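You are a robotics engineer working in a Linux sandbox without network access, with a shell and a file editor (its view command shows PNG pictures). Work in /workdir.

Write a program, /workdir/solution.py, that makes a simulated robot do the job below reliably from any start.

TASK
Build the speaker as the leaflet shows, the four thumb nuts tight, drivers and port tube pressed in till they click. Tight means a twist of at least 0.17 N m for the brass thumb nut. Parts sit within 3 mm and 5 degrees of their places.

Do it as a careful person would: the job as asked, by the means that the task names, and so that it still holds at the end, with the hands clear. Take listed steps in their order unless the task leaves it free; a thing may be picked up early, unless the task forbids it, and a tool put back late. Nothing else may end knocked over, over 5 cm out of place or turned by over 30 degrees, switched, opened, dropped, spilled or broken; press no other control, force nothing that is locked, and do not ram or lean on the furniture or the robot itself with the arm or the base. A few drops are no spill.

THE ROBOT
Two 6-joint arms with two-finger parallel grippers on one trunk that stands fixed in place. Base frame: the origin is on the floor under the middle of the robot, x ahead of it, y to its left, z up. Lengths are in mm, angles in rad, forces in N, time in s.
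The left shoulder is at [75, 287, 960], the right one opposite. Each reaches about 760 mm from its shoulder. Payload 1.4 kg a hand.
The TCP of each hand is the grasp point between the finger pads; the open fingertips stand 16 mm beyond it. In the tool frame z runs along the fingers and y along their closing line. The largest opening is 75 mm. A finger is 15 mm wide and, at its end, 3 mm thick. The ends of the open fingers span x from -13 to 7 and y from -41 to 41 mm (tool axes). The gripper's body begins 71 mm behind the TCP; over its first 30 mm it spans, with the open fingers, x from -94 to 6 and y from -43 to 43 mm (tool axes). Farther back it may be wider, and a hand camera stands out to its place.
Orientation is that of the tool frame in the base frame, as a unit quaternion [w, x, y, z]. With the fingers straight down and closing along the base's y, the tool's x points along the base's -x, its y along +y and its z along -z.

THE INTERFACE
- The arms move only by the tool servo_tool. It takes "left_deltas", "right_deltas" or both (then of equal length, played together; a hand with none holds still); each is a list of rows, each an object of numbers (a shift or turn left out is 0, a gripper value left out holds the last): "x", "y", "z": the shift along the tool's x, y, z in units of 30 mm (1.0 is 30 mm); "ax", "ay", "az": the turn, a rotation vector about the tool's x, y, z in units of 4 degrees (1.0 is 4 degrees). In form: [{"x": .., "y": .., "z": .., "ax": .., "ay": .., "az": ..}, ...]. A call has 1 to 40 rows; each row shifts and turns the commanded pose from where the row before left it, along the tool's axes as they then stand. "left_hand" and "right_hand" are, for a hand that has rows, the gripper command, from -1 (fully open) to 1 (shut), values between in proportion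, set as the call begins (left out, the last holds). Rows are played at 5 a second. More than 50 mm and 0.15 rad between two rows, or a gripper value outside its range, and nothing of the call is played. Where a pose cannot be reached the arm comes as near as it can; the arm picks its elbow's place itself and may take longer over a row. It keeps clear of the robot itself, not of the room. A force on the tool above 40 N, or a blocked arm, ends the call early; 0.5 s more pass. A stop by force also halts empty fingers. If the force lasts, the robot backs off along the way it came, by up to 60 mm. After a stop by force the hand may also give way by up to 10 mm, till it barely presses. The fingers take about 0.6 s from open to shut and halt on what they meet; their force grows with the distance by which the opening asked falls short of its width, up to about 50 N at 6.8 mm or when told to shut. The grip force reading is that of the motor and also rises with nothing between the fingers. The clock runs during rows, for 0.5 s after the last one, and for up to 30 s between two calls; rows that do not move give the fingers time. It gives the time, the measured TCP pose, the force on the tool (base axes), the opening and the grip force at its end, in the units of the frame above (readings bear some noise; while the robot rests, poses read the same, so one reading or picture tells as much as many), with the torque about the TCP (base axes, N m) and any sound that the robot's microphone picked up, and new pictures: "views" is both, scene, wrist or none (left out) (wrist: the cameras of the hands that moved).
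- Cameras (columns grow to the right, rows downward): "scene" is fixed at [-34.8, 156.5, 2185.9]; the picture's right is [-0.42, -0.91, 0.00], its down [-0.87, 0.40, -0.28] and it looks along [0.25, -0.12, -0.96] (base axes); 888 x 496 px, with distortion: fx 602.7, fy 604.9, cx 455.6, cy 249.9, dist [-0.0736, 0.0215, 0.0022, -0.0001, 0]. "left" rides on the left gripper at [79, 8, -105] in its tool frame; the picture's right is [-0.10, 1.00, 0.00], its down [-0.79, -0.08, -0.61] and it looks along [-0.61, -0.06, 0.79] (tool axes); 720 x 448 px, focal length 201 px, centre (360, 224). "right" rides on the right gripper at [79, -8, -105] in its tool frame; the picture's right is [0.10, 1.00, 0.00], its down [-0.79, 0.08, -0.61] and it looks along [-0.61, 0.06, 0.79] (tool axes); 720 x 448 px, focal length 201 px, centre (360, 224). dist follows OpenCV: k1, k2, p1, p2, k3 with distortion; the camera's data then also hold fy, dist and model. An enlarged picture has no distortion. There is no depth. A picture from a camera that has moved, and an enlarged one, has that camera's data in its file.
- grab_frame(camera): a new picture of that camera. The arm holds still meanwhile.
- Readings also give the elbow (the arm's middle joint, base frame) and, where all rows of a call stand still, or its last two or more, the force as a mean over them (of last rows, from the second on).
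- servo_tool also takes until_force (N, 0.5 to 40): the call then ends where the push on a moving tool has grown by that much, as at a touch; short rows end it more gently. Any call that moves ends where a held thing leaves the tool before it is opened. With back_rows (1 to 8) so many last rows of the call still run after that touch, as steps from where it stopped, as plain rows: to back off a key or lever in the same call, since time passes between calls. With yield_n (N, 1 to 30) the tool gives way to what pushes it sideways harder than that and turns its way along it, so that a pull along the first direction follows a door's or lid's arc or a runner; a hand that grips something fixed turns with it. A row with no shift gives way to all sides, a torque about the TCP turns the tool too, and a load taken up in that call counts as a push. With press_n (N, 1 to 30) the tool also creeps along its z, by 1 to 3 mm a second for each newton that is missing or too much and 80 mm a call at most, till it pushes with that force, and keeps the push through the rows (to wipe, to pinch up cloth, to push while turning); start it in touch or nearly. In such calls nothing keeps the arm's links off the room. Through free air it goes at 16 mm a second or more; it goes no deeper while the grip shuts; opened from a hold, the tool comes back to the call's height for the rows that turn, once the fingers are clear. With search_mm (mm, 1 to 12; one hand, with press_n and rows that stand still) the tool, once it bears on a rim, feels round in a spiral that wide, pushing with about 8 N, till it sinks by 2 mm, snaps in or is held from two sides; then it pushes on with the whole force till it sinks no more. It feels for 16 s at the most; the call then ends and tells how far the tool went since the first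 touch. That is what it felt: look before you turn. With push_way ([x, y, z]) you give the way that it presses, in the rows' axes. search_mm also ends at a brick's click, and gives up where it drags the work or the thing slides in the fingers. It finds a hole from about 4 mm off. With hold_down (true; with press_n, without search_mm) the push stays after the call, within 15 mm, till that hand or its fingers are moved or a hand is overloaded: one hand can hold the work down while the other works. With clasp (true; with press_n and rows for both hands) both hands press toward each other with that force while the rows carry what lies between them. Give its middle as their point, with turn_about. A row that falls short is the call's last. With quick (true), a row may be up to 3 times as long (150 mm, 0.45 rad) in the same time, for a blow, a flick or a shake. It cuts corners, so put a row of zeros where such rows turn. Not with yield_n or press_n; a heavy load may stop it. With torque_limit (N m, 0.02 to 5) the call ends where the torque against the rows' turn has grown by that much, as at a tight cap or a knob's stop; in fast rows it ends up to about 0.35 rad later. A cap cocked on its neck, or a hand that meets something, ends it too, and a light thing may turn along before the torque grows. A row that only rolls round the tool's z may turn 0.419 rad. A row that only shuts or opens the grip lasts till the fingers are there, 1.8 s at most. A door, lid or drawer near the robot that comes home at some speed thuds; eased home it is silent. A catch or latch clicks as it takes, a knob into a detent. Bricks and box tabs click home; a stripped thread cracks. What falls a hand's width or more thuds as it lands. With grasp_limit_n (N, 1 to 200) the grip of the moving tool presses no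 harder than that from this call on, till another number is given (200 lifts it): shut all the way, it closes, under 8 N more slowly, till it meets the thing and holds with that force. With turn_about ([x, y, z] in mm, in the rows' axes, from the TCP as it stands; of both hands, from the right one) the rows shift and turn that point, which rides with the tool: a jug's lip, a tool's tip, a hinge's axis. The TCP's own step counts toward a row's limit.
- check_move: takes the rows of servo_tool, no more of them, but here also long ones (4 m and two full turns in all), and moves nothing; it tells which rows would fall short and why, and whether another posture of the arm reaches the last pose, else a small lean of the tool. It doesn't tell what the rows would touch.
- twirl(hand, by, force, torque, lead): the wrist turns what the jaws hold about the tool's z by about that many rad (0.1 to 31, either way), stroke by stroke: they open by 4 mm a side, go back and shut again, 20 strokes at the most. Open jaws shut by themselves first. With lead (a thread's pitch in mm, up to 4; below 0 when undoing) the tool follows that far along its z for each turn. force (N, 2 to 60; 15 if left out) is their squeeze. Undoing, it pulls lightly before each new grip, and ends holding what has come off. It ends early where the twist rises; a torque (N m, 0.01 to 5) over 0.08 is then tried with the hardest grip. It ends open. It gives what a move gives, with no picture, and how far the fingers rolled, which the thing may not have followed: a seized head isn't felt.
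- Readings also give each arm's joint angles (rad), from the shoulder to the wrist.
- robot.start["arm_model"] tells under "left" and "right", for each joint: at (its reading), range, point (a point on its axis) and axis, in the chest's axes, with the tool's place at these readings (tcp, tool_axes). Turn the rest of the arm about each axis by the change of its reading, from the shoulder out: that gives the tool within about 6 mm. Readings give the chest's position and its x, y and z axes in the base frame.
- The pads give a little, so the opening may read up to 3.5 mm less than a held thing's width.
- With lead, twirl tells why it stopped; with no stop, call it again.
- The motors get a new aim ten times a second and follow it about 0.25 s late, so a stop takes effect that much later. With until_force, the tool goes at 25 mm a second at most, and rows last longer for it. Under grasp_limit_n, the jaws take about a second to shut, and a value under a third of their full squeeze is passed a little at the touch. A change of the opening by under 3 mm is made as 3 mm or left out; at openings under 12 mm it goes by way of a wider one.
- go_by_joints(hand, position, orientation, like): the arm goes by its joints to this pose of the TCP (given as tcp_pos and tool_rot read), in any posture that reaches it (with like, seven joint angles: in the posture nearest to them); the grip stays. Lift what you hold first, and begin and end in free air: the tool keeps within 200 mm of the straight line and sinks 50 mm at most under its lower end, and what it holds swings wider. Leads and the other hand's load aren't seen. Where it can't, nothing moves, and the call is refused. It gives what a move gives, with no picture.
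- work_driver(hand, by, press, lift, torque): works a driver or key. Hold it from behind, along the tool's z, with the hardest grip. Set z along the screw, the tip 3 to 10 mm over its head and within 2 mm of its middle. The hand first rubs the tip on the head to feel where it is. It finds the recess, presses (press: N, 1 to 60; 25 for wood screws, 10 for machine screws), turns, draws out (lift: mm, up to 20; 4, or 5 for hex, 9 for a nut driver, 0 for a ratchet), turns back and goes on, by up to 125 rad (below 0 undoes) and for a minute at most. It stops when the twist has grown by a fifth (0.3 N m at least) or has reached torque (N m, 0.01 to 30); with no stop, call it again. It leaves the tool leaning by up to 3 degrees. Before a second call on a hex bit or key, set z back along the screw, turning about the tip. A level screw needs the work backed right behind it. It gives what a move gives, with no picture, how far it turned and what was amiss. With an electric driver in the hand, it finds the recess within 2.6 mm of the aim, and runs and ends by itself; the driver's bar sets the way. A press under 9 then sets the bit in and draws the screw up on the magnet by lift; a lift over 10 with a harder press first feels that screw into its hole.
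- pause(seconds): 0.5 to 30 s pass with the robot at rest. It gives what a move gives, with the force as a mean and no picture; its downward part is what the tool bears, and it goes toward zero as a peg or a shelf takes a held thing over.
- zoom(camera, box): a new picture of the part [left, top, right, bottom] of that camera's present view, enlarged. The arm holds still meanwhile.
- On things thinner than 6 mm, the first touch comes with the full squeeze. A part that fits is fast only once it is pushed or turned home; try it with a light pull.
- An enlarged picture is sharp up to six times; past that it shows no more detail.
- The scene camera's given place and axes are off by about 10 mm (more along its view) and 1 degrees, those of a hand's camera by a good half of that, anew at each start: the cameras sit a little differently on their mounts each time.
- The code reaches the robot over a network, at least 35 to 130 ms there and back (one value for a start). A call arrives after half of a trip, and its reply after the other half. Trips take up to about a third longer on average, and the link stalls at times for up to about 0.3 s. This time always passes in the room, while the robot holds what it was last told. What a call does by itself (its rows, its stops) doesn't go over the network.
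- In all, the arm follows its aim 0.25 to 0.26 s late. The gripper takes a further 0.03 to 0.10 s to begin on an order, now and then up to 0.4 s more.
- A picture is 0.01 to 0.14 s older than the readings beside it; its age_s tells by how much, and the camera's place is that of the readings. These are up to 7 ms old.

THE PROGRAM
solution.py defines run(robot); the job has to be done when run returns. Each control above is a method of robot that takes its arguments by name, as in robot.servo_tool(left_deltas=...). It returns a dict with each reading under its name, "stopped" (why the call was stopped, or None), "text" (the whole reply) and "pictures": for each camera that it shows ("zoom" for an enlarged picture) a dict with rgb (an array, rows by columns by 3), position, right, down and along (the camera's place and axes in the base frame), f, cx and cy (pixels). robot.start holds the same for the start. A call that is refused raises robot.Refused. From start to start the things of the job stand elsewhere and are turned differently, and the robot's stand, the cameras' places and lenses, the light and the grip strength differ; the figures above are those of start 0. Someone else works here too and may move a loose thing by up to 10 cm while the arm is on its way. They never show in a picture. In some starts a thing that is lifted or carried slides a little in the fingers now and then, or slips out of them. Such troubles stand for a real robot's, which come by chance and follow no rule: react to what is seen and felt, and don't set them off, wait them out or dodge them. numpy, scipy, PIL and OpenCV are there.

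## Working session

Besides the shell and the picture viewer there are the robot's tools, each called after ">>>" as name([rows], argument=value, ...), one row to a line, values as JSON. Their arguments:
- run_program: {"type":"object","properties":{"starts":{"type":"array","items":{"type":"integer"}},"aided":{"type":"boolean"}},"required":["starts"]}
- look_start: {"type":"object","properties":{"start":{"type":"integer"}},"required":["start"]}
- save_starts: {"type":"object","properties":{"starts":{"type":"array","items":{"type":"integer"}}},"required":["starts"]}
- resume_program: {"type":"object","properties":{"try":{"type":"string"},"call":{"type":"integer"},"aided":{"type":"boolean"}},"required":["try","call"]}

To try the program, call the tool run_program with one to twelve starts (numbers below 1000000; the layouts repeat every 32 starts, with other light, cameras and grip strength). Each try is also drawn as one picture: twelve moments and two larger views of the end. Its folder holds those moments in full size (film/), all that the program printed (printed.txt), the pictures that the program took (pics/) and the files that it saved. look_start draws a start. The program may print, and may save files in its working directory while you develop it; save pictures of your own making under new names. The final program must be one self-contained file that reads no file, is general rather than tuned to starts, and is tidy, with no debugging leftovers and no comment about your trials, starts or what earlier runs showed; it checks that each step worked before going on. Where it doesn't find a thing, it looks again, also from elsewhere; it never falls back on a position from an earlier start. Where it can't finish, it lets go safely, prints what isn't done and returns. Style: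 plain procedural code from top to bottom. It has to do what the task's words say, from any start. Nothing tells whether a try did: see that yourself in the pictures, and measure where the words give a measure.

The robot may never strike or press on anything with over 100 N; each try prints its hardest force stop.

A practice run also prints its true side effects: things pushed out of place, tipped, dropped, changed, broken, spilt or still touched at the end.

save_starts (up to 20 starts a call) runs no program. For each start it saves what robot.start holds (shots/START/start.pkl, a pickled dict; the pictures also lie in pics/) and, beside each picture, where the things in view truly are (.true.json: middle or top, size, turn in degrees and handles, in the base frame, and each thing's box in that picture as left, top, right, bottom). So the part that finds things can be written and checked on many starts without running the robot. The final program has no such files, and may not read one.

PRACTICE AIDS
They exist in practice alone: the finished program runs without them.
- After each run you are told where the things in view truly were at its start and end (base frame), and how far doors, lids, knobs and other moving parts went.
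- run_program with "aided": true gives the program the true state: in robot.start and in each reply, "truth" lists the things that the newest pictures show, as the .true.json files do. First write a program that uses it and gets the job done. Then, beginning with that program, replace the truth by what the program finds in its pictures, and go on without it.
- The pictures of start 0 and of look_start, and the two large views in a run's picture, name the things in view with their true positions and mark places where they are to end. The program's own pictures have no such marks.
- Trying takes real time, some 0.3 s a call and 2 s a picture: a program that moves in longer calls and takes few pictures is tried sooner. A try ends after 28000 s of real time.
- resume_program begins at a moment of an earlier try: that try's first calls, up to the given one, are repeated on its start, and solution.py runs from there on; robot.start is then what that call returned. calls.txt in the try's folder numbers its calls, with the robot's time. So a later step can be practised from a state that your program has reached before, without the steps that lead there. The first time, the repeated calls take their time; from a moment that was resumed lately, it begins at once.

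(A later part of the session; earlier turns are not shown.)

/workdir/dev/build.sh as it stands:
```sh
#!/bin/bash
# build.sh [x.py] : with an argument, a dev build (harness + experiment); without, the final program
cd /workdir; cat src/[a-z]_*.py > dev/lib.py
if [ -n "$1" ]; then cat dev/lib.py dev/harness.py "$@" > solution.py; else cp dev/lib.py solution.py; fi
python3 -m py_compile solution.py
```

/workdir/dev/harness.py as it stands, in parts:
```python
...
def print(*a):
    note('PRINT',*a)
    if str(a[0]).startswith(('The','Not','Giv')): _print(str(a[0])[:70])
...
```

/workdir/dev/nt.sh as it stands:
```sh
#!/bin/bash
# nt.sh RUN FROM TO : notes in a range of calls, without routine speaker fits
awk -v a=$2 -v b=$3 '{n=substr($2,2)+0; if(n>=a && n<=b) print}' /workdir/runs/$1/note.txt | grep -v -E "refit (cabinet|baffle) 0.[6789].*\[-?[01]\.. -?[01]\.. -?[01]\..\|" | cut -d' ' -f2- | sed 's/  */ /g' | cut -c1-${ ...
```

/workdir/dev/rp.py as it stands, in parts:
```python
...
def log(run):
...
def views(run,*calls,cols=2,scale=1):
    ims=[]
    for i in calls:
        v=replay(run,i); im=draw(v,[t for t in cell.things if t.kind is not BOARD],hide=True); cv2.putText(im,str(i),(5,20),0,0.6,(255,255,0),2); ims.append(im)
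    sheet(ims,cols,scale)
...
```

```bash
cd /workdir && cat src/d_kinds.py
```

```text
# ---------------------------------------------------------------- the things of the job

def define(name, solids, edges, spills=np.zeros((0, 4, 4)), floor=None, **more):
    """A kind of thing, in its own frame.

    edges(eye, up)  the edge points to look for, by shade
    colour          the shade by which it stands out from afar, and at what height
    rests, spills   the ways in which it lies at first, and after a fall
    stages          the ways in which it can be set down
    floor           the half sizes and the height of a surface on which other things may lie
    """
    points = skin(solids, 7.0)
    centre = (points.min(0) + points.max(0)) / 2
    size = np.linalg.norm(points - centre, axis=1).max()
    return Record(name=name, solids=solids, planes=planes_of(solids), edges=edges, points=points, middle=centre, size=size,
                  spills=spills, floor=floor, **more)


def middle(thing):
    return apply(thing.pose, thing.kind.middle)


def turns(count):
    return spin('z', np.arange(count) * 360 / count)


def resting(solids, *ways, axis='y', sector=360):
    """Poses on a plane at height 0. A way of resting is a tilt about the axis, and the number of headings to try in the sector."""
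    poses = [np.zeros((0, 4, 4))]
    for tilt, headings in ways:
        tipped = apply(spin(axis, tilt), np.vstack(solids))
        centre = (tipped.min(0) + tipped.max(0)) / 2
        poses.append(product(spin('z', np.arange(headings) * sector / headings), shift(-centre[0], -centre[1], -tipped[:, 2].min()), spin(axis, tilt)))
    return np.vstack(poses)


def pinches(span, depth, lines, leans=np.arange(-21, 43, 7)):
    """Grips that close to a span along the y of each line, with the fingertips that deep past it."""
    return span, product(lines, spin('y', 180 - leans), shift(z=depth - 16))


def mirrored(solid, *signs):
    return [solid * (x, y, 1) for x, y in signs]


ENDS, SIDES, CORNERS = [(1, 1), (-1, 1)], [(1, 1), (1, -1)], [(1, 1), (-1, -1), (1, -1), (-1, 1)]
EITHER_WAY = spin('z', [0, -5, 5, 180, 175, 185])
UNIQUE, BOX, ROUND, ALL_ROUND = turns(1), product(turns(2), spin('x', [0, 180])), turns(24), np.arange(-180, 180, 7.5)
BOARD_TOP, RIM = TABLE + 8, TABLE + 85

# A parts board has its origin on its green surface.
BOARD_RIM = mirrored(block(-160, 160, 134, 140, -8, 4), *SIDES) + mirrored(block(154, 160, -140, 140, -8, 4), *ENDS)


def board_edges(eye, up):
    inner = np.vstack([rectangle(154, 134, z, 5.0) for z in (0, 4)])
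    faces_eye = np.cross(inner[:, 3:], eye - inner[:, :3])[:, 2] > 0
    return [('green', inner[faces_eye == (inner[:, 2] == 0)]), ('wood', outline(block(-160, 160, -140, 140, -8, 4), eye, 5.0))]


BOARD = define('parts board', BOARD_RIM + [block(-160, 160, -140, 140, -8, 0)], board_edges, symmetry=UNIQUE, floor=(160, 140, 0))

# The cabinet has its origin in the middle of its rim; x runs from the terminals to the port.
STUDS, STUD_TOP = [(124 * x, 40 * y) for x, y in CORNERS], 24.0
SLOT = -2.0
RIBS = [block(x - 1.4, x + 1.4, -29, 29, -70, -60) for x in (-112, -76, 32, 68)]
SLOT_POSTS = [post + (SLOT, 0, 0) for post in mirrored(block(5.25, 11.2, 36, 43, -70, -4), *CORNERS)]
RED_TERMINAL = block(-156, -140, 5, 19, -58, -44)
CABINET_SOLIDS = (mirrored(block(-140, 140, 43, 55, -85, 0), *SIDES) + mirrored(block(128, 140, -55, 55, -85, 0), *ENDS)
                  + mirrored(block(114, 128, 30, 43, -70, 0), *CORNERS) + SLOT_POSTS + RIBS + mirrored(RED_TERMINAL, *SIDES)
                  + [block(x - 3, x + 3, y - 3, y + 3, 0, STUD_TOP) for x, y in STUDS] + [block(-140, 140, -55, 55, -85, -70)])


def cabinet_edges(eye, up):
    half = [(114, -43), (114, -30), (128, -30), (128, 30), (114, 30), (114, 43)]
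    inner = loop([(x * side, y * side, 0) for side in (1, -1) for x, y in half], 4.0)
    faces_eye = np.cross(inner[:, 3:], eye - inner[:, :3])[:, 2] > 8
    light = [inner[faces_eye & (np.abs(inner[:, 0] - SLOT) > 14)] - (0, 0, 69.5, 0, 0, 0)]
    for x in (rib[:, 0].mean() for rib in RIBS):
        side = np.sign(eye[0] - x)
        if abs(eye[0] - x) > 35:
            face = loop([(x + 1.35 * side, y * side, z) for y, z in ((-28, -60.3), (28, -60.3), (28, -69.5), (-28, -69.5))])
            light.append(face[face[:, 5] == 0])
    tops = np.vstack([rectangle(2.95, 3.5, 0, 2.0) + (*post[:, :2].mean(0), -4, 0, 0, 0) for post in SLOT_POSTS])
    light.append(tops[np.abs(tops[:, 1]) < 42.5])
    return [('wood', rectangle(140, 55, 0, 4.0)), ('wood', flip(inner)), ('light', np.vstack(light)), ('red', outline(RED_TERMINAL, eye, 3.0))]


CABINET = define('cabinet', CABINET_SOLIDS, cabinet_edges, colour=('wood', 81), rests=product(EITHER_WAY, shift(z=85)), symmetry=UNIQUE, floor=(136, 51, -70),
                 grips=[pinches(19, 14, product(shift(SLOT, 0, -14), turns(2), shift(y=45.5), turns(2), shift(4)))], stages=product(turns(24), shift(z=85)))

# The crossover has its origin on top of its plate.
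CROSSOVER_SOLIDS = [drum(11.9, 0, 25.8), block(-27, 27, -26, 26, -2, 0), drum(5.25, 0, 15, -17.8, 17.1), block(12, 24, -23.2, -15.4, 0, 8)]


def crossover_edges(eye, up):
    holes = np.vstack([flip(ring(2.6, 0, 19 * side, 18 * side, 12)) for side in (1, -1)])
    return [('orange', joint_outline(CROSSOVER, eye)), ('orange', holes), ('lemon', outline(CROSSOVER_SOLIDS[2], eye)),
            ('white', outline(CROSSOVER_SOLIDS[3][1::2], eye))]


CROSSOVER = define('crossover', CROSSOVER_SOLIDS, crossover_edges, colour=('orange', 24), rests=product(turns(24), shift(z=6)), symmetry=UNIQUE,
                   grips=[pinches(24, 4, product(shift(z=17), turns(2), spin('z', np.arange(-90, 11, 10))))], stages=product(turns(12), shift(z=6)),
                   spills=product(turns(24), shift(z=12), np.vstack([spin(axis, [-20, 20]) for axis in 'xy'])))

PAD_SOLID = rounded(15, 27, 20, 4)


def pad_edges(eye, up):
    axis = np.argmax(np.abs(up))
    top = PAD_SOLID[PAD_SOLID[:, axis] * np.sign(up[axis]) > PAD_SOLID[:, axis].max() - 1.8]
    return [('grey', outline(PAD_SOLID, eye)), ('light', outline(top, eye, 3.0))]


PAD = define('damping pad', [PAD_SOLID], pad_edges, colour=('light', 36), rests=resting([PAD_SOLID], (0, 12), sector=180), symmetry=BOX,
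             spills=np.vstack([resting([PAD_SOLID], (90, 12), axis=axis, sector=180) for axis in 'xy'] + [resting([PAD_SOLID], (28, 24), (55, 24))]),
             stages=np.vstack([resting([PAD_SOLID], (0, 6), sector=180)] + [resting([PAD_SOLID], (18, 8), (90, 5), axis=axis) for axis in 'xy']),
             grips=[pinches(30, 4, product(shift(0, [-14, 0, 14], 15), spin('z', 90))), pinches(54, 4, shift(z=16)),
                    pinches(54, -2, UNIQUE, ALL_ROUND), pinches(30, -8, spin('z', 90), np.arange(37.5, 143, 7.5)),
                    pinches(40, 4, product(shift(10), spin('y', 90), spin('z', 90)))])

BRACE_SOLID = rounded(42, 4.5, 34, 1.2)


def brace_edges(eye, up):
    side = np.sign(eye[1])
    window = ring(20, 4.5) @ np.kron(np.eye(2), spin('x', -90 * side)[:3, :3]).T
    ends = [edges[np.abs(edges[:, 4]) > 0.9] for edges in (outline(BRACE_SOLID, eye, 0.5), rectangle(41.65, 3.5, 33.65, 0.5))]
    return [('timber', np.vstack([outline(BRACE_SOLID, eye, 3.0), *ends, flip(window) if abs(eye[1]) > 25 else window[:0]]))]


def window_pinches(span, turn, out, leans):
    """Grips for a brace that lies flat, with one finger in its window."""
    line = spin('y', turn) @ shift(out) @ spin('x', -90) @ spin('z', 90)
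    return span, np.vstack([pinches(span, 3.5 - lean / 10, product(line, turns(2), shift(3 - lean / 5.5)), np.array([lean]))[1] for lean in leans])


BRACE_HOLDER = shift(-30, 85) @ spin('z', 90)
BRACE = define('window brace', [BRACE_SOLID], brace_edges, colour=('wood', 64), rests=resting([BRACE_SOLID], (0, 12), sector=180), symmetry=BOX,
               spills=product(turns(24)[:12], shift(z=[5, 22]), np.vstack([UNIQUE, *(spin(axis, [-38, -18, 18, 38]) for axis in 'xy')]), spin('x', 90)),
               stages=resting([BRACE_SOLID], (0, 9), (90, 6), axis='x', sector=180),
               grips=[pinches(9, 7, shift(3, 0, 26)), window_pinches(24, 0, 30, (0, 20, 40, 45, 50)), window_pinches(16, 90, 26, (0, 20))])

# The baffle has its origin on its white top face.
WOOFER_HOLES, TWEETER_HOLE, PORT_HOLE = (-82.0, 32.0), -25.0, 92.4
BAFFLE_SOLID = rounded(140, 55, 6, 2.5) - (0, 0, 6)
BAFFLE_HOLES = np.vstack([ring(24.4, 0, x) for x in WOOFER_HOLES] + [ring(16.5, 0, TWEETER_HOLE, 0, 36), ring(15.4, 0, PORT_HOLE, 0, 36)]
                         + [ring(3.3, 0, x, y, 12) for x, y in STUDS])


def baffle_edges(eye, up):
    return [('white', rectangle(139.2, 54.2, -0.3, 4.0)), ('white', flip(BAFFLE_HOLES))]


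BAFFLE = define('baffle', [BAFFLE_SOLID], baffle_edges, colour=('white', 22), rests=product(EITHER_WAY, shift(z=26)), symmetry=UNIQUE, floor=(140, 55, 0),
                grips=[pinches(17, 4, product(shift(-0.5, 0, -6.5), spin('z', [90, -90])))], stages=product(turns(24), shift(z=12)),
                spills=product(EITHER_WAY, shift(z=[12, 50, 95]), spin('y', [-15, 0, 15])))

# The round parts have their origin in the middle of their top face.
NUT_SOLIDS = [lathe((11.2, 0), (11.95, -0.75), (11.95, -9.2), (11.2, -10)), drum(7, -15, -10)]
WOOFER_SOLIDS = [lathe((28, 0), (29, -1), (29, -9)), lathe((23.5, -9), (23.5, -14), (16, -30)), lathe((17, -30), (17, -40), (16, -41))]
TWEETER_SOLIDS = [lathe((20.3, 0), (21, -0.7), (21, -8.8)), drum(15.5, -27, -9)]
TUBE_SOLIDS = [lathe((17.9, 0), (18.9, -1), (18.9, -9.1)), lathe((14.25, -9), (14.25, -52.7), (12.9, -54))]


def nut_edges(eye, up):
    return [('brass', joint_outline(NUT, eye, 1.5)), ('light', np.vstack([flip(ring(3.3, 0, count=16)), ring(3.3, -15, count=16)]))]


def woofer_edges(eye, up):
    cone = ring(19.2, -2.5)
    cone[:, :3] += (eye - cone[:, :3]) * 2.5 / max(eye[2] + 2.5, 20)
    inner = ('yellow', cone) if eye[2] > 20 else ('dark', flip(ring(23.5, -9.6)))
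    return [('dark', outline(WOOFER_SOLIDS[0], eye)), ('dark', outline(WOOFER_SOLIDS[2], eye)), inner]


def tweeter_edges(eye, up):
    magnet = outline(TWEETER_SOLIDS[1], eye, 1.5)
    return [('dark', outline(TWEETER_SOLIDS[0], eye, 1.5)), ('metal', magnet if up[2] < 0.7 else magnet[:0])]


def tube_edges(eye, up):
    return [('red', joint_outline(TUBE, eye, 1.5))]


def round_kind(name, solids, edges, colour, depth, foot, rests, lying):
    """A round part is held by its widest ring, that far below its top face; upside down, by its foot (a width and a depth)."""
    leans = np.arange(-135, 136, 7.5)
    grips = [pinches(2 * solids[0][:, 0].max(), 4, shift(z=-depth), leans), pinches(foot[0], 4, shift(z=-foot[1]), 180 + leans[11:-11])]
    return define(name, solids, edges, colour=colour, symmetry=ROUND, grips=grips, rests=resting(solids, (0, 1), *rests),
                  spills=resting(solids, (180, 1), (155, 8), (lying, 16), (lying - 22, 12), (20, 8)), stages=resting(solids, (0, 1), (lying, 12), (105, 8), (180, 1)))


NUT = round_kind('thumb nut', NUT_SOLIDS, nut_edges, ('yellow', 11), 5, (23.9, 8.5), [(32, 8), (90, 12), (180, 1)], 90)
NUT.stages = np.vstack([NUT.stages, resting(NUT_SOLIDS, (20, 8))])
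NUT.grips.append(pinches(23.9, 2, shift(z=-3), np.array([44, 50])))
WOOFER = round_kind('woofer', WOOFER_SOLIDS, woofer_edges, ('yellow', 37), 3, (34, 36), [], 69)
TWEETER = round_kind('tweeter', TWEETER_SOLIDS, tweeter_edges, ('dark', 23), 3, (31, 21), [], 72)
TUBE = round_kind('port tube', TUBE_SOLIDS, tube_edges, ('red', 22), 4, (28.5, 46), [(85, 24), (180, 1)], 85)
for short, length in ((NUT, 15), (TUBE, 54)):
    short.grips.append(pinches(length, 4, shift(z=-length / 2) @ spin('x', [90, -90]), np.array([-5, 0, 5])))

# What stands round the job: the robot's chest with the arms' feet, and the leaflet, whose origin is in the middle of its foot.
CHEST = define('chest', [block(60, 165, -430, 430, TABLE, 900), *mirrored(block(60, 132, 240, 360, TABLE, 1020), *SIDES)], None)
SHEET = apply(spin('y', 27), block(0, 2, -210, 210, 0, 297))
LEAFLET = define('leaflet', [block(x, 150, -212, 212, 0, 2 * x + 20) for x in range(0, 130, 10)], lambda eye, up: [('white', outline(SHEET, eye, 6.0))])
LEAFLET.planes = planes_of([SHEET])


def leaflet_step(kind, places, engages, within, lead=6.0, wiggle=0.0, rests=0.0, gape=10.0, force=200, slack=4.0):
    """A step of the leaflet. The places are in the cabinet's frame. On its way down the part engages between two heights over its
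    place, lined up within so many mm, led that far beyond and wiggled by so many degrees. It is let go at the height where it
    rests, the jaws parting by the gape, and must then be seen within the slack."""
    return Record(kind=kind, places=places, engages=engages, within=within, lead=lead, wiggle=wiggle, rests=rests, gape=gape, force=force, slack=slack)


STEPS = {step.kind: step for step in [
    leaflet_step(CROSSOVER, [shift(-45, 0, -67.5)], (13, 13), 0.8, gape=8),
    leaflet_step(PAD, [shift(x, 0, -49.4) for x in (-94, 50)], (9.5, 9.5), 1.0, rests=3.5, gape=4, force=8, slack=2.0),
    leaflet_step(BRACE, [shift(SLOT, 0, -36) @ spin('z', 90)], (70, 66), 0.7, wiggle=2.9),
    leaflet_step(BAFFLE, [shift(z=12)], (24, 24), 1.0, gape=8, wiggle=1.0),
    leaflet_step(NUT, [shift(x, y, 32.5) for x, y in STUDS], (6.5, 6.5), 0.9, slack=8),
    leaflet_step(WOOFER, [shift(x, 0, 21) for x in WOOFER_HOLES], (32, 8), 1.3, lead=13, rests=3, gape=8, slack=9),
    leaflet_step(TWEETER, [shift(TWEETER_HOLE, 0, 21)], (18, 16), 1.0, rests=3, gape=8, slack=8),
    leaflet_step(TUBE, [shift(PORT_HOLE, 0, 21)], (45, 42), 1.2, rests=3, gape=8, slack=9)]}
```

```bash
cd /workdir && dev/nt.sh 053_start244 95 282 200; cat dev/rp.py; cat dev/res.sh dev/xov.py
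```

```text
#97 refit damping pad 0.55 n58 [2.1 0.1 1.0|-0.7 -0.7 0.0]
#99 off [-1.0 2.4 12.9|0.1 -0.2 0.0] F [-0. 0. 1.] w 29.4
#100 off [-0.6 -0.1 14.6|0.1 -0.3 -0.1] F [ 0. -0. 1.] w 29.4
#100 PECK
#101 off [-0.6 -0.4 10.3|0.2 0.1 -0.1] F [-2. 0. 6.] w 29.4
#103 off [0.0 0.3 13.8|0.1 0.3 -0.2] F [1. 0. 1.] w 29.4
#103 PECK
#104 off [-0.4 -0.4 9.8|0.1 0.4 -0.0] F [-1. -1. 7.] w 29.4
#106 off [-0.3 0.4 12.0|0.3 -0.0 -0.1] F [-0. 1. 1.] w 29.4
#106 PECK
#107 off [0.9 -1.0 3.8|0.1 0.2 -0.3] F [-1. 0. 2.] w 29.4
#108 off [0.7 -0.3 3.6|0.2 0.1 -0.2] F [ 0. -1. 0.] w 29.4
#108 let go F [ 0. -0.7 0. ] T [ 0. 0.07 -0.01] w 29.4 g 11.9 
#113 refit damping pad 0.61 n78 [0.8 -1.0 -0.0|0.0 -0.0 0.9]
#113 refit damping pad 0.65 n86 [2.0 -1.1 -1.1|-0.2 2.8 0.6]
#113 CHECKPOINT fill damping pad real 383 cpu 45
#115 TAKE damping pad (269.9 353.3 767.5 y11.1 t2.3) left span 30 (266.6 367.4 794.9 y101.0 t5.2) merit 0.96 final (318.9 -15.6 779.1 y-90.0 t0.0)
#117 refit baffle 0.91 n347 [2.2 -3.0 -1.5|-0.0 -0.7 -0.2]
#118 refit damping pad 0.72 n128 [-2.4 -0.4 -0.4|-1.0 1.0 0.3]
#121 taken F [-0.3 0.2 -2.6] T [ 0.02 -0.01 0.02] w 29.4 g 4.6 
#124 refit damping pad 0.20 n24 [-0.8 0.3 -0.5|0.6 0.2 -0.9]
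#124 refit damping pad 0.22 n25 [-2.5 0.4 0.9|1.5 0.8 -0.6]
#124 PRINT the damping pad has slid in the hand; trying again
#124 GET CLEAR F [ 0.2 -0.7 0.3] T [-0.03 0.04 -0.01] w 29.4 g 5.4 
#126 SET DOWN (267.5 353.0 767.3 y-168.6 t0.0)
#127 STOP servo_tool stopped in row 11 (left hand): the held thing left the tool; the commanded pose is now the measured one
#127 PRINT stopped in row 11 (left hand): the held thing left the tool; the commanded pose is now the measured one; trying again
#127 GET CLEAR F [ 0.5 0.1 -0.3] T [-0.02 -0.01 0. ] w 0.0 g 20.2 
#127 FORGET damping pad (360.9 205.3 885.4 y-128.6 t4.4)
#130 LOOK AGAIN
#131 CHECKPOINT fill damping pad real 422 cpu 46
#133 CHANGED damping pad ['(314.0 92.0 775.0 y0.0 t0.0)', '(378.0 108.0 760.0 y0.0 t0.0)'] TRUE ['314 95 800 y90 t156', '327 124 775 y90 t0'] cab ['327 39 794 y-90 t0'] (319.9 42.6 794.5 y0.0 t0.0)
#133 INSPECT damping pad (314.0 92.0 775.0 y0.0 t0.0)
#139 refit damping pad 0.25 n31 [-0.3 -0.7 0.0|0.0 -0.3 0.2]
#139 refit damping pad 0.31 n32 [-8.3 -2.6 -0.7|0.4 2.2 1.8]
#139 refit damping pad 0.49 n48 [2.0 0.4 1.5|0.1 1.2 2.5]
#139 refit damping pad 0.49 n46 [0.9 -0.5 -1.1|0.0 0.6 -0.2]
#139 inspected True (298.8 101.6 788.6 y86.4 t90.0) up -0.00 TRUE ['314 95 800 y90 t156', '327 124 775 y90 t0']
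#141 TAKE damping pad (298.8 101.6 788.6 y86.4 t90.0) left span 30 (295.8 103.5 812.3 y176.9 t8.5) merit 0.09 stop (429.0 20.9 767.0 y180.0 t90.0)
#143 refit damping pad 0.36 n38 [3.8 -1.4 0.2|0.0 0.1 -0.9]
#144 refit damping pad 0.32 n32 [-2.1 -2.7 3.1|-2.4 3.7 3.7]
#144 FORGET damping pad (298.8 101.6 788.6 y86.4 t90.0)
#144 PRINT the damping pad is not where it was; trying again
#144 GET CLEAR F [-0.7 -0.1 1.3] T [0. 0.03 0. ] w 44.2 g 0.1 
#146 LOOK AGAIN
#147 CHECKPOINT fill damping pad real 473 cpu 56
#149 CHANGED damping pad [] TRUE ['314 95 800 y90 t156', '327 124 775 y90 t0'] cab ['327 39 794 y-90 t0'] (319.9 42.6 794.5 y0.0 t0.0)
#149 INSPECT damping pad (298.8 101.6 775.0 y0.0 t0.0)
#156 refit damping pad 0.27 n31 [1.0 -0.1 0.1|0.3 -1.0 -0.2]
#156 refit damping pad 0.20 n10 [-0.6 -0.6 0.6|-0.1 -0.3 -0.0]
#156 refit damping pad 0.47 n56 [4.5 1.2 0.4|0.2 0.2 1.7]
#156 refit damping pad 0.43 n45 [3.4 0.4 0.5|-0.5 0.2 0.2]
#156 inspected False (298.8 101.6 775.0 y86.4 t0.0) up 1.00 TRUE ['314 95 800 y90 t156', '327 124 775 y90 t0']
#156 LOOK ROUND left 30
#169 INSPECT damping pad (313.6 98.1 793.1 y0.0 t0.0)
#175 refit damping pad 0.51 n79 [0.1 1.8 2.6|-2.4 -0.8 -0.8]
#175 refit damping pad 0.38 n47 [-1.5 0.5 -2.0|-0.0 1.6 0.4]
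#175 refit damping pad 0.41 n49 [-3.9 -2.0 1.7|-0.2 0.4 -1.0]
#175 refit damping pad 0.65 n43 [-2.1 -0.1 -0.2|0.1 0.1 -0.2]
#175 inspected True (312.0 98.6 794.4 y92.3 t85.9) up 0.07 TRUE ['314 95 800 y90 t156', '327 124 775 y90 t0']
#178 TAKE damping pad (312.0 98.6 794.4 y92.3 t85.9) left span 30 (306.9 104.2 817.2 y-174.8 t18.3) merit 0.06 stop (429.0 20.9 767.0 y180.0 t90.0)
#181 refit damping pad 0.59 n78 [1.2 -1.7 0.4|-3.8 -0.7 1.7]
#182 PRINT something is in the way at the damping pad; trying again
#182 GET CLEAR F [-2.7 3.4 6.3] T [ 0.11 -0.03 0.03] w 43.8 g 2.0 
#184 LOOK AGAIN
#185 refit damping pad 0.46 n70 [4.0 -3.8 0.2|-0.4 0.0 3.3]
#185 CHECKPOINT fill damping pad real 616 cpu 97
#187 TAKE damping pad (313.2 96.9 794.8 y93.9 t85.4) left span 30 (307.6 103.8 817.1 y-172.3 t21.7) merit 0.02 stop (429.0 20.9 767.0 y180.0 t90.0)
#189 refit damping pad 0.40 n50 [-3.4 5.5 -0.0|-0.1 -0.0 1.1]
#190 refit damping pad 0.29 n33 [-2.9 3.1 -0.2|-6.2 -1.8 0.2]
#190 FORGET damping pad (313.2 96.9 794.8 y93.9 t85.4)
#190 PRINT the damping pad is not where it was; trying again
#190 GET CLEAR F [-0.3 0. 0.9] T [0.02 0. 0.02] w 44.5 g 0.1 
#192 LOOK AGAIN
#193 CHECKPOINT fill damping pad real 635 cpu 101
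#195 CHANGED damping pad [] TRUE ['314 96 800 y90 t134', '328 126 775 y90 t0'] cab ['327 39 794 y-90 t0'] (319.2 42.4 794.5 y0.0 t0.0)
#195 INSPECT damping pad (313.2 96.9 775.0 y0.0 t0.0)
#202 refit damping pad 0.17 n24 [-4.5 0.0 4.1|0.2 0.4 0.3]
#202 refit damping pad 0.25 n39 [-1.8 3.5 2.0|0.8 -1.0 1.3]
#202 refit damping pad 0.20 n32 [-8.0 4.9 1.2|-0.5 1.1 1.0]
#202 refit damping pad 0.18 n9 [4.8 4.3 1.7|0.3 0.3 -0.3]
#202 inspected False (313.2 96.9 775.0 y93.9 t0.0) up 1.00 TRUE ['314 96 800 y90 t134', '328 126 775 y90 t0']
#202 LOOK ROUND left 30
#215 INSPECT damping pad (309.1 94.8 787.0 y0.0 t0.0)
#222 refit damping pad 0.21 n29 [-0.2 0.9 -0.1|-0.0 2.1 0.7]
#222 refit damping pad 0.33 n50 [3.3 -0.7 1.4|2.1 -1.7 0.5]
#222 refit damping pad 0.20 n32 [2.6 1.2 0.0|-0.3 1.2 2.1]
#222 refit damping pad 0.35 n37 [-0.4 -0.1 -0.0|-0.1 0.1 0.3]
#222 inspected False (309.1 94.8 787.0 y92.7 t5.0) up 1.00 TRUE ['314 96 800 y90 t134', '328 126 775 y90 t0']
#222 INSPECT damping pad (317.7 -57.5 764.6 y0.0 t0.0)
#229 refit damping pad 0.09 n12 [1.8 0.4 0.3|0.3 -0.7 0.2]
#229 refit damping pad 0.19 n26 [-0.6 0.2 -0.8|0.3 1.9 1.2]
#229 refit damping pad 0.18 n8 [-0.1 -4.3 4.1|-0.4 0.2 0.1]
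#229 refit damping pad 0.31 n34 [0.0 -0.2 -0.1|0.0 0.0 -0.0]
#229 inspected False (317.7 -57.5 764.6 y88.9 t63.6) up 0.44 TRUE ['314 96 800 y90 t134', '328 126 775 y90 t0']
#229 LOOK ROUND right 30
#242 LOOK ROUND left -25
#255 INSPECT damping pad (347.8 409.3 758.7 y0.0 t0.0)
#261 refit damping pad 0.25 n31 [-2.7 -1.5 -2.4|0.3 -2.6 0.7]
#261 refit damping pad 0.18 n15 [-3.9 4.2 1.2|0.1 -0.8 0.2]
#261 refit damping pad 0.12 n8 [-0.8 0.6 0.9|0.3 0.2 -0.1]
#261 refit damping pad 0.31 n32 [-1.0 0.5 -0.7|0.1 1.8 -0.4]
#261 inspected False (347.8 409.3 758.7 y176.9 t23.1) up 0.92 TRUE ['314 96 800 y90 t134', '328 126 775 y90 t0']
#261 LOOK ROUND right -25
#276 PRINT Giving up: a damping pad was not found
#276 GET CLEAR F [ 0. -0.4 0.4] T [0.02 0.02 0.02] w 40.0 g 0.1 
#279 PRINT Not done: damping pad, window brace, baffle, thumb nut, thumb nut, thumb nut, thumb nut, woofer, woofer, tweeter, port tube
#280 JUDGE ['damping pad [-115. -13. 24.9] y0 t46', 'window brace [-384. 19. -6.5] y88 t0', 'baffle [-297. 134. -62.5] y-2 t0', 'thumb nut [115. -48. -89.] y0 t0', 'thumb nut [363. 32. -89.] y0 t0', '
import pickle,glob,cv2,numpy as np
import lib
from lib import *
np.set_printoptions(precision=2, suppress=True, linewidth=220)
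KINDS={k.name:k for k in list(vars(lib).values()) if isinstance(k,Record) and hasattr(k,'solids')}
_L={}
def log(run):
    if run not in _L:
        d=f'/workdir/runs/{run}'; L=pickle.load(open(d+'/log.pkl','rb'))
        files=sorted((f for f in glob.glob(d+'/pics/*.png') if not f.split('/')[-1].startswith('000')),key=lambda f:int(f.split('/')[-1].split('_')[0]))
        E=[(i,e) for i,e in enumerate(L) if e['name']!='start' and e['pics']]
        files=(files[:-1] if run.startswith('038') else files)[-len(E):] if E else []
        for (i,e),f in zip(E,files): e['file']=f; e['i']=i
        _L[run]=L,[e for i,e in E]
    return _L[run]
def picture(e):
    p=dict(list(e['pics'].values())[0]); p['rgb']=cv2.imread(e['file'])[:,:,::-1].copy(); return p
def thaw(d):
    cell.lost={}; cell.bad_grasps=[]; d=pickle.loads(d); vars(cell).update(d); cell.lost=dict(cell.lost); cell.things=[Record(**{'inspected':False,**t,'kind':KINDS[t['kind']]}) for t in d['things']]
    cell.boards=[t for t in cell.things if t.kind is BOARD]; cell.cabinet=([t for t in cell.things if t.kind is CABINET]+[None])[0]
    if 'wall' not in d and cell.boards: cell.wall=cell.boards[1].pose[1,3]+968
    cell.lost={k:v if v.ndim==2 else shift(*v) for k,v in cell.lost.items()}
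    cell.held=cell.things[d['heldi']] if d['heldi'] is not None else None
def restore(run,i): thaw(open(f'/workdir/runs/{run}/cp_%03d.pkl'%i,'rb').read())
def make_view(h,p,w):
    real=lib.call; lib.call=lambda *a,**k:{'pictures':{'zoom':p}}
    v=take_view(h,(0,0,1,1)); lib.call=real
    if h!='scene': v.hand,v.opening,v.told=h,w,v.pose; locate_view(v)
    return v
def replay(run,i,world=True):
    """the view of call i, with the world as it was then"""
    e=log(run)[0][i]; h=e['kw']['camera']
    if world: thaw(e['world'])
    if h=='scene': return make_view(h,picture(e),0)
    v=make_view(h,picture(e),e['state'][h+'_width']); v.tool=v.pose@inv(true_mount(h,cell.flaws[h]))
    if world and cell.held: cell.held.pose=v.tool@cell.in_hand
    return v
def draw(view,things,im=None,col=(0,255,0),rad=14,hide=False):
    if im is None:
        im=np.ascontiguousarray((np.exp(view.log)-12).clip(0,255).astype('uint8')[:,:,::-1])
        cv2.drawContours(im,cv2.findContours(view.free,cv2.RETR_LIST,cv2.CHAIN_APPROX_NONE)[0],-1,(160,60,0),1)
    for t in things:
        if t.kind.edges is None: continue
        for name,ed in visible_edges(view,t.kind,t.pose,screens(t) if hide else []):
            for q in to_pixels(view,apply(t.pose,ed[:,:3])): cv2.circle(im,(int((q[0]-.5)*16),int((q[1]-.5)*16)),rad,col,-1,cv2.LINE_AA,4)
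    return im
def sheet(ims,cols=2,scale=1,name='a.png'):
    ims=[cv2.resize(i,None,fx=scale,fy=scale,interpolation=cv2.INTER_AREA) for i in ims]
    while len(ims)%cols: ims.append(ims[0]*0)
    cv2.imwrite(name,np.vstack([np.hstack(ims[i:i+cols]) for i in range(0,len(ims),cols)]))
def show(p): return '(%.1f %.1f %.1f y%.1f t%.1f)'%(*p[:3,3],heading(p),np.degrees(np.arccos(np.clip(abs(p[2,2]),-1,1))))
def diff(a,b):
    t=twist_between(a,b); return '[%.1f %.1f %.1f|%.1f %.1f %.1f]'%(*t[:3],*np.degrees(t[3:]))
def views(run,*calls,cols=2,scale=1):
    ims=[]
    for i in calls:
        v=replay(run,i); im=draw(v,[t for t in cell.things if t.kind is not BOARD],hide=True); cv2.putText(im,str(i),(5,20),0,0.6,(255,255,0),2); ims.append(im)
    sheet(ims,cols,scale)
def calls(run,a,b):
    L=log(run)[0]
    for i in range(a,b+1):
        e=L[i]; s=e['state']
        if e['name']!='servo_tool': print(i,e['name']); continue
        h='left' if 'left_deltas' in e['kw'] else 'right'; cell.readings=s; cell.flaws=e['flaws']
        print(i,'%.1f'%s['time_s'],h[0],len(e['kw'][h+'_deltas']),show(tool(h)),'w',s[h+'_width'],'F',*np.round(s[h+'_force']),'T',*s[h+'_wrist_torque'],'STOP' if e['r']['stopped'] else '')
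#!/bin/bash
# res.sh RUN CALL x.py : dev build that restores the checkpoint of that run
cd /workdir; d=runs/$1; printf "RESUME='%s'\nRESUME_AT=%d\n" "$(base64 -w0 $d/cp_$(printf %03d $2).pkl)" $2 > /tmp/resume.py
dev/build.sh /tmp/resume.py "${@:3}"; echo $d

_dev_resume=dev_resume
def dev_resume(robot):
    _dev_resume(robot); cell.overview=overview()
_fill=fill
def fill(step,place): return part_at(step,place) is not None or _fill(step,place)
def bring_cabinet(): return True
```

```bash
cd /workdir/dev && cat > t1.py <<'E'
from rp import *
L,E=log('053_start244')
print([e['i'] for e in E])
views('053_start244',135,137,139,171,173,175,cols=2,scale=0.9)
E
python3 t1.py
```

```text
[3, 5, 7, 9, 11, 13, 15, 18, 20, 22, 24, 26, 28, 30, 32, 34, 37, 38, 45, 47, 49, 50, 60, 62, 64, 66, 67, 73, 74, 76, 85, 86, 88, 90, 91, 96, 97, 99, 112, 113, 115, 117, 118, 123, 124, 131, 133, 135, 137, 139, 141, 143, 144, 147, 149, 151, 153, 156, 159, 161, 163, 165, 167, 169, 171, 173, 175, 178, 180, 181, 185, 187, 189, 190, 193, 195, 197, 199, 202, 205, 207, 209, 211, 213, 215, 217, 219, 222, 224, 226, 229, 232, 234, 236, 238, 240, 242, 245, 247, 249, 251, 253, 255, 257, 259, 261, 264, 266, 268, 270, 272, 274, 276, 280]
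```

```bash
cd /workdir && cat src/h_planning.py src/f_seeing.py
```

```text
# ---------------------------------------------------------------- planning

HOVER = 50.0
GAPE = 14.0
APPROACHES = [(1.0, GAPE, 0.5), (0.22, GAPE, -2.5), (0.17, 8, 0.5), (0.06, GAPE, -6), (0.03, 5, -6)]  # appeal, gape, least headroom
DETOUR = 0.45
NUT_OPENING = 38.0


def clearance_maps(*left_out):
    return [(worth, height_map(standing(*left_out), margin)) for worth, margin in ((0.4, 1), (0.75, 4), (1.0, 8))]


def tilt_of(tools):
    return np.degrees(np.arccos(np.clip(-tools[..., 2, 2], -1, 1)))


def comfort(hand, tools, opening, maps, least=0.5):
    """From 1 down to 0: how well the hand can come straight down to these poses."""
    merit = np.zeros(len(tools))
    which = np.flatnonzero((tools[:, 2, 2] < -0.62) & (np.abs(tools[:, 2, 1]) < 0.36) & (apply(tools, -WRIST_TO_TCP)[:, 1] < cell.wall - 125))
    joints = np.minimum(leeway(hand, tools[which]), leeway(hand, shift(z=HOVER) @ tools[which]))
    which, joints = which[joints > 0], joints[joints > 0]
    clear = which
    merit[which] = 0.0 if maps else 1.0
    for worth, heights in maps:
        clear = clear[arm_room(hand, heights, tools[clear], hand_points(opening)) > least]
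        merit[clear] = worth
    merit[which] *= (1 - np.exp(-joints / 7)) * (1 - np.maximum(tilt_of(tools[which]) - 8, 0) / 100 - np.abs(tools[which, 2, 1]))
    return merit


def best_of(tools, opening, worth, *left_out):
    """The hand, and the number of the pose, that is best to go to from where the hands stand. The hand is None if neither can."""
    maps = clearance_maps(*left_out)
    ease = np.array([worth * comfort(hand, tools, opening, maps) * (1.2 if hand == cell.active else 1) / (1 + gap(tools, tool(hand))[1] / 300)
                     for hand in HANDS])
    side, choice = np.unravel_index(ease.argmax(), ease.shape)
    return HANDS[side] if ease.max() > 0 else None, choice


def holds(kind):
    """Every way to hold a kind of thing: the hand, the span and the tool's pose in the thing's frame."""
    return [(hand, span, grasp) for hand in HANDS for span, grasps in kind.grips for grasp in grasps]


def comforts(kind, poses, gape, maps=(), least=0.5):
    """The comfort of each hold (last axis) on a thing at these poses (first axis) in each of its symmetries."""
    poses = product(poses, kind.symmetry)
    merit = [comfort(hand, product(poses, grasps), span + gape, maps, least).reshape(-1, len(kind.symmetry), len(grasps))
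             for hand in HANDS for span, grasps in kind.grips]
    return np.concatenate(merit, -1)


def hold_tools(kind, poses):
    """The tool's poses that go with the comforts."""
    return product(poses, kind.symmetry, [grasp for _, _, grasp in holds(kind)]).reshape(len(poses), len(kind.symmetry), -1, 4, 4)


def luck(tools):
    """1, halved for each time that the tool has failed near these poses."""
    return 0.5 ** sum(np.less(np.transpose(gap(tools, bad)), (20, 25)).all(-1) for bad in cell.bad_grasps)


def takes(thing, gape, maps, least):
    """The merit of each hold on a thing where it lies: its comfort, the camera's view of the thing, and how it has worked so far."""
    merit = comforts(thing.kind, thing.pose[None], gape, maps, least)[0]
    tools = hold_tools(thing.kind, thing.pose[None])[0][merit > 0]
    eyes = apply(shift(z=HOVER) @ tools, cell.mounts['left'][:3, 3] * (1, 0, 1))
    sight = np.linspace(tools[:, :3, 3] + 10 * UP, eyes, 30).reshape(-1, 3)
    seen = (headroom(maps[0][1], shift(*sight.T), np.zeros((1, 3))) > 0).reshape(30, -1).all(0)
    merit[merit > 0] *= np.where(seen, 1, 0.4) * luck(tools)
    return merit


def free_poses(thing, step, margin, stages=None):
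    """Poses in which a thing can be set down between the boards or on the right one."""
    left, right = (board.pose[:3, 3] for board in cell.boards)
    spots = [shift(x, y, support((x, y, 0))) for x in np.arange(cell.table_front + 45, right[0] + 120, step)
             for y in np.arange(right[1] - 100, left[1] - 160, step)]
    poses = product(spots, thing.kind.stages if stages is None else stages)
    corners = apply(poses, np.vstack(thing.kind.solids)[::3])
    on_table = corners[..., 0].min(1) > cell.table_front + 12
    poses = poses[on_table]
    return poses[headroom(height_map(standing(thing), margin), poses, thing.kind.points) > -2]


def at_rest(kind, pose):
    """A part that is let go leaning a little tips upright."""
    return level(pose, support(pose[:3, 3]) + kind.rests[0][2, 3]) if 0.9 < pose[2, 2] < 0.99 else pose


def plan_move(thing, goals, gape, worth=1.0):
    """The first move on a thing's best way to one of the goals, with stops on the table to change the hold."""
    kind, maps = thing.kind, clearance_maps(thing)
    ways = [(takes(thing, take_gape, maps, least), appeal, take_gape, least) for appeal, take_gape, least in APPROACHES]
    take, _, take_gape, least = max(ways, key=lambda way: way[0].max() * way[1])
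    put = comforts(kind, goals, gape, maps) * np.reshape(worth, (-1, 1, 1))
    if kind is not CABINET:
        put *= np.interp(tilt_of(hold_tools(kind, goals)) - 8 * (kind.symmetry is not ROUND), (20, 38, 52), (1, 0.12, 0.02))
    places, last = goals, len(goals)
    if (take.max(0) * put.max((0, 1))).max() < DETOUR * 0.7:
        stops = free_poses(thing, 45, 12)
        stops = np.random.default_rng(0).permutation(stops)[:300]
        there, again = (comforts(kind, poses, GAPE, maps) for poses in (stops, [at_rest(kind, stop) for stop in stops]))
        onward = put.max((0, 1))
        for _ in range(4):
            via = there * DETOUR * (again * onward).max((1, 2), keepdims=True, initial=0)
            onward = np.maximum(onward, via.max((0, 1), initial=0))
        places, put = np.vstack([goals, stops]), np.vstack([put, via])
    merit = take.max(0) * put
    place, turn, hold = np.unravel_index(merit.argmax(), merit.shape)
    hand, span, grasp = holds(kind)[hold]
    return SimpleNamespace(hand=hand, span=span, grasp=grasp, relabel=kind.symmetry[take[:, hold].argmax()], merit=merit.max(), ease=take.max(),
                           opening=min(span + take_gape, 75), least=least, goal=places[place] @ kind.symmetry[turn], final=place < last)


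def plan_rough(thing):
    """A move for a part that none of its grips fits: across its middle anyhow, and onto open ground as it lies. None if there is none."""
    at, points = middle(thing), apply(thing.pose, thing.kind.points)
    tools = product(shift(*at), turns(24), spin('y', 180 - np.r_[-15:50:10, 50]), shift(z=[-12, -20]))
    spans = 2 * np.abs(apply(inv(tools), points)[..., 1]).max(1)
    stops = free_poses(thing, 45, 25, product(turns(12), shift(-at[0], -at[1], -points[:, 2].min()), thing.pose))
    for spare, opening in np.mgrid[10:0:-7, 25:76:5].reshape(2, -1).T.tolist():
        hand, choice = best_of(tools, opening, luck(tools) * (spans < opening - spare), thing)
        if hand and len(stops):
            grasp = inv(thing.pose) @ tools[choice]
            return SimpleNamespace(hand=hand, span=spans[choice], grasp=grasp, relabel=np.eye(4), opening=opening, least=0, final=False,
                                   goal=stops[comfort(hand, stops @ grasp, opening, clearance_maps(thing)).argmax()], merit=1.0)
    return None


def plan_cabinet():
    """The cabinet's next move to where all of the job is in good reach, or None if it may stay."""
    cabinet = cell.cabinet
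    places = np.vstack([cabinet.pose[None], free_poses(cabinet, 15, 7)])
    studs = apply(places, np.c_[STUDS, np.zeros(4)])
    far = np.min([np.linalg.norm((studs - foot[:3, 3])[..., :2], axis=-1) for foot in FEET.values()], 0).max(1)
    worth = np.clip((560 - far) / 120, 0.02, 1) * np.clip((studs[..., 0].min(1) - 225) / 50, 0.02, 1)
    for thing in cell.things:
        if thing.kind in (BAFFLE, BRACE):
            take = comforts(thing.kind, thing.pose[None], GAPE).max(1)
            worth *= (take * comforts(thing.kind, places @ STEPS[thing.kind].places[0], GAPE).max(1)).max(1) / max(take.max(), 0.01)
    if worth[0] > 0.6 * worth.max():
        return None
    best = np.argsort(-worth)[:200]
    return plan_move(cabinet, places[best], GAPE, (worth[best] / worth.max()) ** 2)


def plan_stop(hand):
    """The best pose in which to set the held thing down as it is held now. The brace's holder is too narrow for that."""
    thing = cell.held
    stops = product([*free_poses(thing, 45, 12), *[cell.taken_from] * (thing.kind is not BRACE)], thing.kind.symmetry)
    merit = comfort(hand, stops @ inv(cell.in_hand), width(hand) + 10, clearance_maps())
    merit *= np.exp(-np.linalg.norm(stops[:, :2, 3] - cell.taken_from[:2, 3], axis=1) / 300)
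    return stops[merit.argmax()] if merit.max() > 0 else cell.taken_from


def plan_arc(nut):
    """The hand that can turn a nut farthest in one stroke, and its holds on the nut along that stroke."""
    heights = height_map(standing(nut), 3)
    arcs = []
    for lean in (0, 10, 20, 30):
        grasps = product(shift(z=-5), spin('z', np.arange(0, -720, -7.5)), spin('y', 180 - lean), shift(z=-12))
        tools = nut.pose @ grasps
        for hand in HANDS:
            clear = arm_room(hand, heights, tools, hand_points(NUT_OPENING)) > 0
            room = np.minimum(leeway(hand, tools), leeway(hand, shift(z=25) @ tools))
            runs, count = ndimage.label(clear & (room > 4))
            arcs += [(np.minimum(room, 15)[runs == run].sum() * (1 - lean / 60), hand, grasps[runs == run])
                     for run in range(1, count + 1) if np.sum(runs == run) > 5]
    if not arcs:
        raise Trouble('a thumb nut is out of reach')
    return max(arcs, key=lambda arc: arc[0])[1:]


# ---------------------------------------------------------------- pictures and edge fitting
# A shade mixes the logarithms of red, green and blue, in one or more ways. Going along an edge, it is higher on the left.

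SHADES = {'light': [(0.33, 0.34, 0.33)], 'dark': [(-0.33, -0.34, -0.33)], 'white': [(0, 0.3, 0.7)], 'wood': [(1.5, 0, -1.0)],
          'green': [(-1.0, 1.5, -0.5)], 'orange': [(1.2, -0.7, -0.5)], 'red': [(1.2, -2.1, 0.9)], 'lemon': [(-0.3, 1.0, -0.7)],
          'yellow': [(0.3, 0.4, -0.7)], 'brass': [(0.3, 0.4, -0.7), (0.1, 0.1, 0.1)], 'metal': [(0.25, 0.25, 0.25), (-0.25, -0.25, -0.25)],
          'grey': [(0.1, -1.0, 1.0), (0.2, 0.2, 0.2), (-0.2, -0.2, -0.2)], 'timber': [(1.2, 0, -1.2), (0.25, 0.25, 0.25), (-0.25, -0.25, -0.25)]}
PICTURE = np.array([720, 448])


def to_pixels(view, points):
    local = apply(inv(view.pose), points)
    return local[..., :2] / np.maximum(local[..., 2:], 1.0) * view.f + view.centre


def camera_of(picture):
    return frame(picture['position'], np.c_[picture['right'], picture['down'], picture['along']])


def take_view(camera, box):
    picture = call('zoom', camera=camera, box=[float(side) for side in box])['pictures']['zoom']
    colours = np.float32(picture['rgb']) + 12
    return Record(pose=camera_of(picture), f=picture['f'], centre=np.array([picture['cx'], picture['cy']]), log=np.log(colours),
                  smooth=cv2.GaussianBlur(colours, (0, 0), 0.9), free=np.ones(colours.shape[:2], 'uint8'))


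def locate_view(view):
    """Give a hand's view its true pose, and mask what the hand hides."""
    flaws = cell.flaws[view.hand]
    view.pose = true_mount(view.hand, flaws)
    hidden = np.zeros(PICTURE[::-1], 'uint8')
    for solid in fingers(view.opening) + [block(-96, 10, -52, 52, -85, -59)]:
        cv2.fillConvexPoly(hidden, cv2.convexHull(to_pixels(view, solid).astype('int32')), 1)
    view.free = 1 - cv2.dilate(hidden, np.ones((2 * int(2.5 + view.f / 250) + 1,) * 2))
    view.pose = true_camera(view.hand, flaws, view.told)


@lru_cache(20)
def shade(view, name, blur=1):
    return np.atleast_3d(cv2.GaussianBlur(view.log @ np.float32(SHADES[name]).T, (0, 0), blur))


def lookup(image, pixels):
    x, y = (np.clip(pixels[..., k], 0, image.shape[1 - k] - 1).astype('int32') for k in (0, 1))
    return image[y, x]


def in_sight(view, pixels):
    return ((pixels > 3) & (pixels + 3 < view.free.shape[::-1])).all(-1) & (lookup(view.free, pixels) > 0)


def unhidden(points, eye, things):
    """Which of the points can be seen from the eye past these things."""
    seen = np.ones(len(points), bool)
    for thing in things:
        enter, leave = crossings(apply(inv(thing.pose), points), apply(inv(thing.pose), eye), thing.kind.planes, 0.5)
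        seen &= (np.maximum(enter, 0) > np.minimum(leave, 1)).all(1)
    return seen


def visible_edges(view, kind, pose, screens):
    """A thing's edge points that this view should show, by shade, in the thing's frame."""
    eye = view.pose[:3, 3]
    groups = kind.edges(apply(inv(pose), eye), pose[2, :3])
    points = apply(pose, np.vstack([edges[:, :3] for _, edges in groups]))
    seen = in_sight(view, to_pixels(view, points))
    ray = apply(pose, kind.middle) - eye
    near = [thing for thing in screens
            if np.linalg.norm(np.cross(unit(ray), middle(thing) - eye)) < kind.size + thing.kind.size]
    seen[seen] = unhidden(points[seen], eye, near + [SimpleNamespace(kind=kind, pose=pose)])
    ends = np.cumsum([len(edges) for _, edges in groups])
    return [(name, edges[keep]) for (name, edges), keep in zip(groups, np.split(seen, ends)) if keep.any()]


def edge_pixels(view, pose, edges):
    points = apply(pose, edges[:, :3])
    pixels = to_pixels(view, points)
    along = unit(to_pixels(view, points + 0.2 * edges[:, 3:] @ pose[:3, :3].T) - pixels)
    return points, pixels, np.c_[-along[:, 1], along[:, 0]]


def match_edges(view, pose, groups, reach):
    """Rows of: the edge point, the pixel at which its edge was found, the edge's normal, and its strength."""
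    steps = np.arange(-reach - 1.5, reach + 1.6, 0.5)
    found = [np.zeros((0, 8))]
    for name, edges in groups:
        _, pixels, normals = edge_pixels(view, pose, edges)
        across = pixels[:, None] + steps[:, None] * normals[:, None]
        colours = cv2.remap(view.smooth, np.float32(across - 0.5), None, cv2.INTER_LINEAR, borderMode=cv2.BORDER_REPLICATE)
        profile = colours / colours.mean(1, keepdims=True) @ np.transpose(SHADES[name])
        drop = (profile[:, :-4] - profile[:, 4:]).max(-1) * in_sight(view, across[:, 2:-2])
        appeal = np.minimum(drop, 0.15 + 0.2 * drop) * np.exp(-0.5 * (steps[2:-2] / reach) ** 2)
        best = np.argmax(appeal[:, 1:-1], 1) + 1
        before, peak, after = (drop[np.arange(len(best)), best + k] for k in (-1, 0, 1))
        offset = steps[best + 2] + 0.5 * np.clip(0.5 * (before - after) / np.minimum(before - 2 * peak + after, -1e-9), -1, 1)
        found.append(np.c_[edges[:, :3], pixels + offset[:, None] * normals, normals, np.clip(peak / 0.08, 0, 1)])
    return np.vstack(found)


def fit(views, kind, start, prior, spread, screens=(), reaches=(8, 5, 3, 2), axes=np.eye(3)):
    """Bring a thing's edges onto those in the pictures. The spread (mm, degrees, along the axes) holds the pose near the prior."""
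    pose, root = start, np.kron(np.eye(2), axes) / np.r_[spread[:3], np.radians(spread[3:])]
    firm = root @ root.T
    grains = [max(1.0, 0.3 * view.f / np.linalg.norm(start[:3, 3] - view.pose[:3, 3])) for view in views]
    for turn, reach in enumerate(reaches):
        if turn in (0, len(reaches) - 2):
            groups = [visible_edges(view, kind, pose, screens) for view in views]
        matches = [match_edges(view, pose, group, reach * grain) for view, group, grain in zip(views, groups, grains)]
        strength = np.concatenate([found[:, 7] for found in matches])
        for _ in range(4):
            misses, slopes = [], []
            for view, found, grain in zip(views, matches, grains):
                points, normals = apply(pose, found[:, :3]), found[:, 5:7]
                local = apply(inv(view.pose), points)
                pull = np.c_[normals, -(normals * local[:, :2]).sum(1) / local[:, 2]] * view.f / local[:, 2:] @ view.pose[:3, :3].T
                misses.append(((found[:, 3:5] - to_pixels(view, points)) * normals).sum(1) / grain)
                slopes.append(np.c_[pull, np.cross(points - pose[:3, 3], pull)] / grain)
            miss, slope = np.concatenate(misses), np.vstack(slopes)
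            weight = strength / (1 + (miss / (0.3 * reach)) ** 2) ** 2 / 2
            info = slope.T * weight @ slope
            pose = nudge(pose, np.linalg.solve(info + firm, slope.T * weight @ miss + firm @ twist_between(pose, prior)))
    good = strength * np.exp(-(miss / 1.2) ** 4)
    return SimpleNamespace(pose=pose, info=info, shown=len(good), count=good.sum(), share=good.sum() / (len(good) + 12))


def search(views, kind, guesses, span, screens=(), keep=3):
    """Shift each guess over the table's plane; return the poses whose edges agree best with the pictures."""
    grid = np.mgrid[-1:1:21j, -1:1:21j, 0:1].reshape(3, -1).T * span
    ranked = []
    for pose in guesses:
        score, count = np.zeros(len(grid)), 8
        for view in views:
            blur = int(np.clip(round(span / 14 * view.f / np.linalg.norm(pose[:3, 3] - view.pose[:3, 3])), 1, 9))
            for name, edges in visible_edges(view, kind, pose, screens):
                points, _, normals = edge_pixels(view, pose, edges[::2 + len(edges) // 40])
                pixels = to_pixels(view, points + grid[:, None])
                inner, outer = pixels - blur * normals, pixels + blur * normals
                drop = (lookup(shade(view, name, blur), inner) - lookup(shade(view, name, blur), outer)).max(-1)
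                score += (np.clip(drop, -0.2, 0.2) * in_sight(view, inner) * in_sight(view, outer)).sum(1)
                count += len(points)
        ranked.append((score.max() / count, shift(*grid[score.argmax()]) @ pose))
    return [pose for _, pose in sorted(ranked, key=lambda entry: -entry[0])[:keep]]
```

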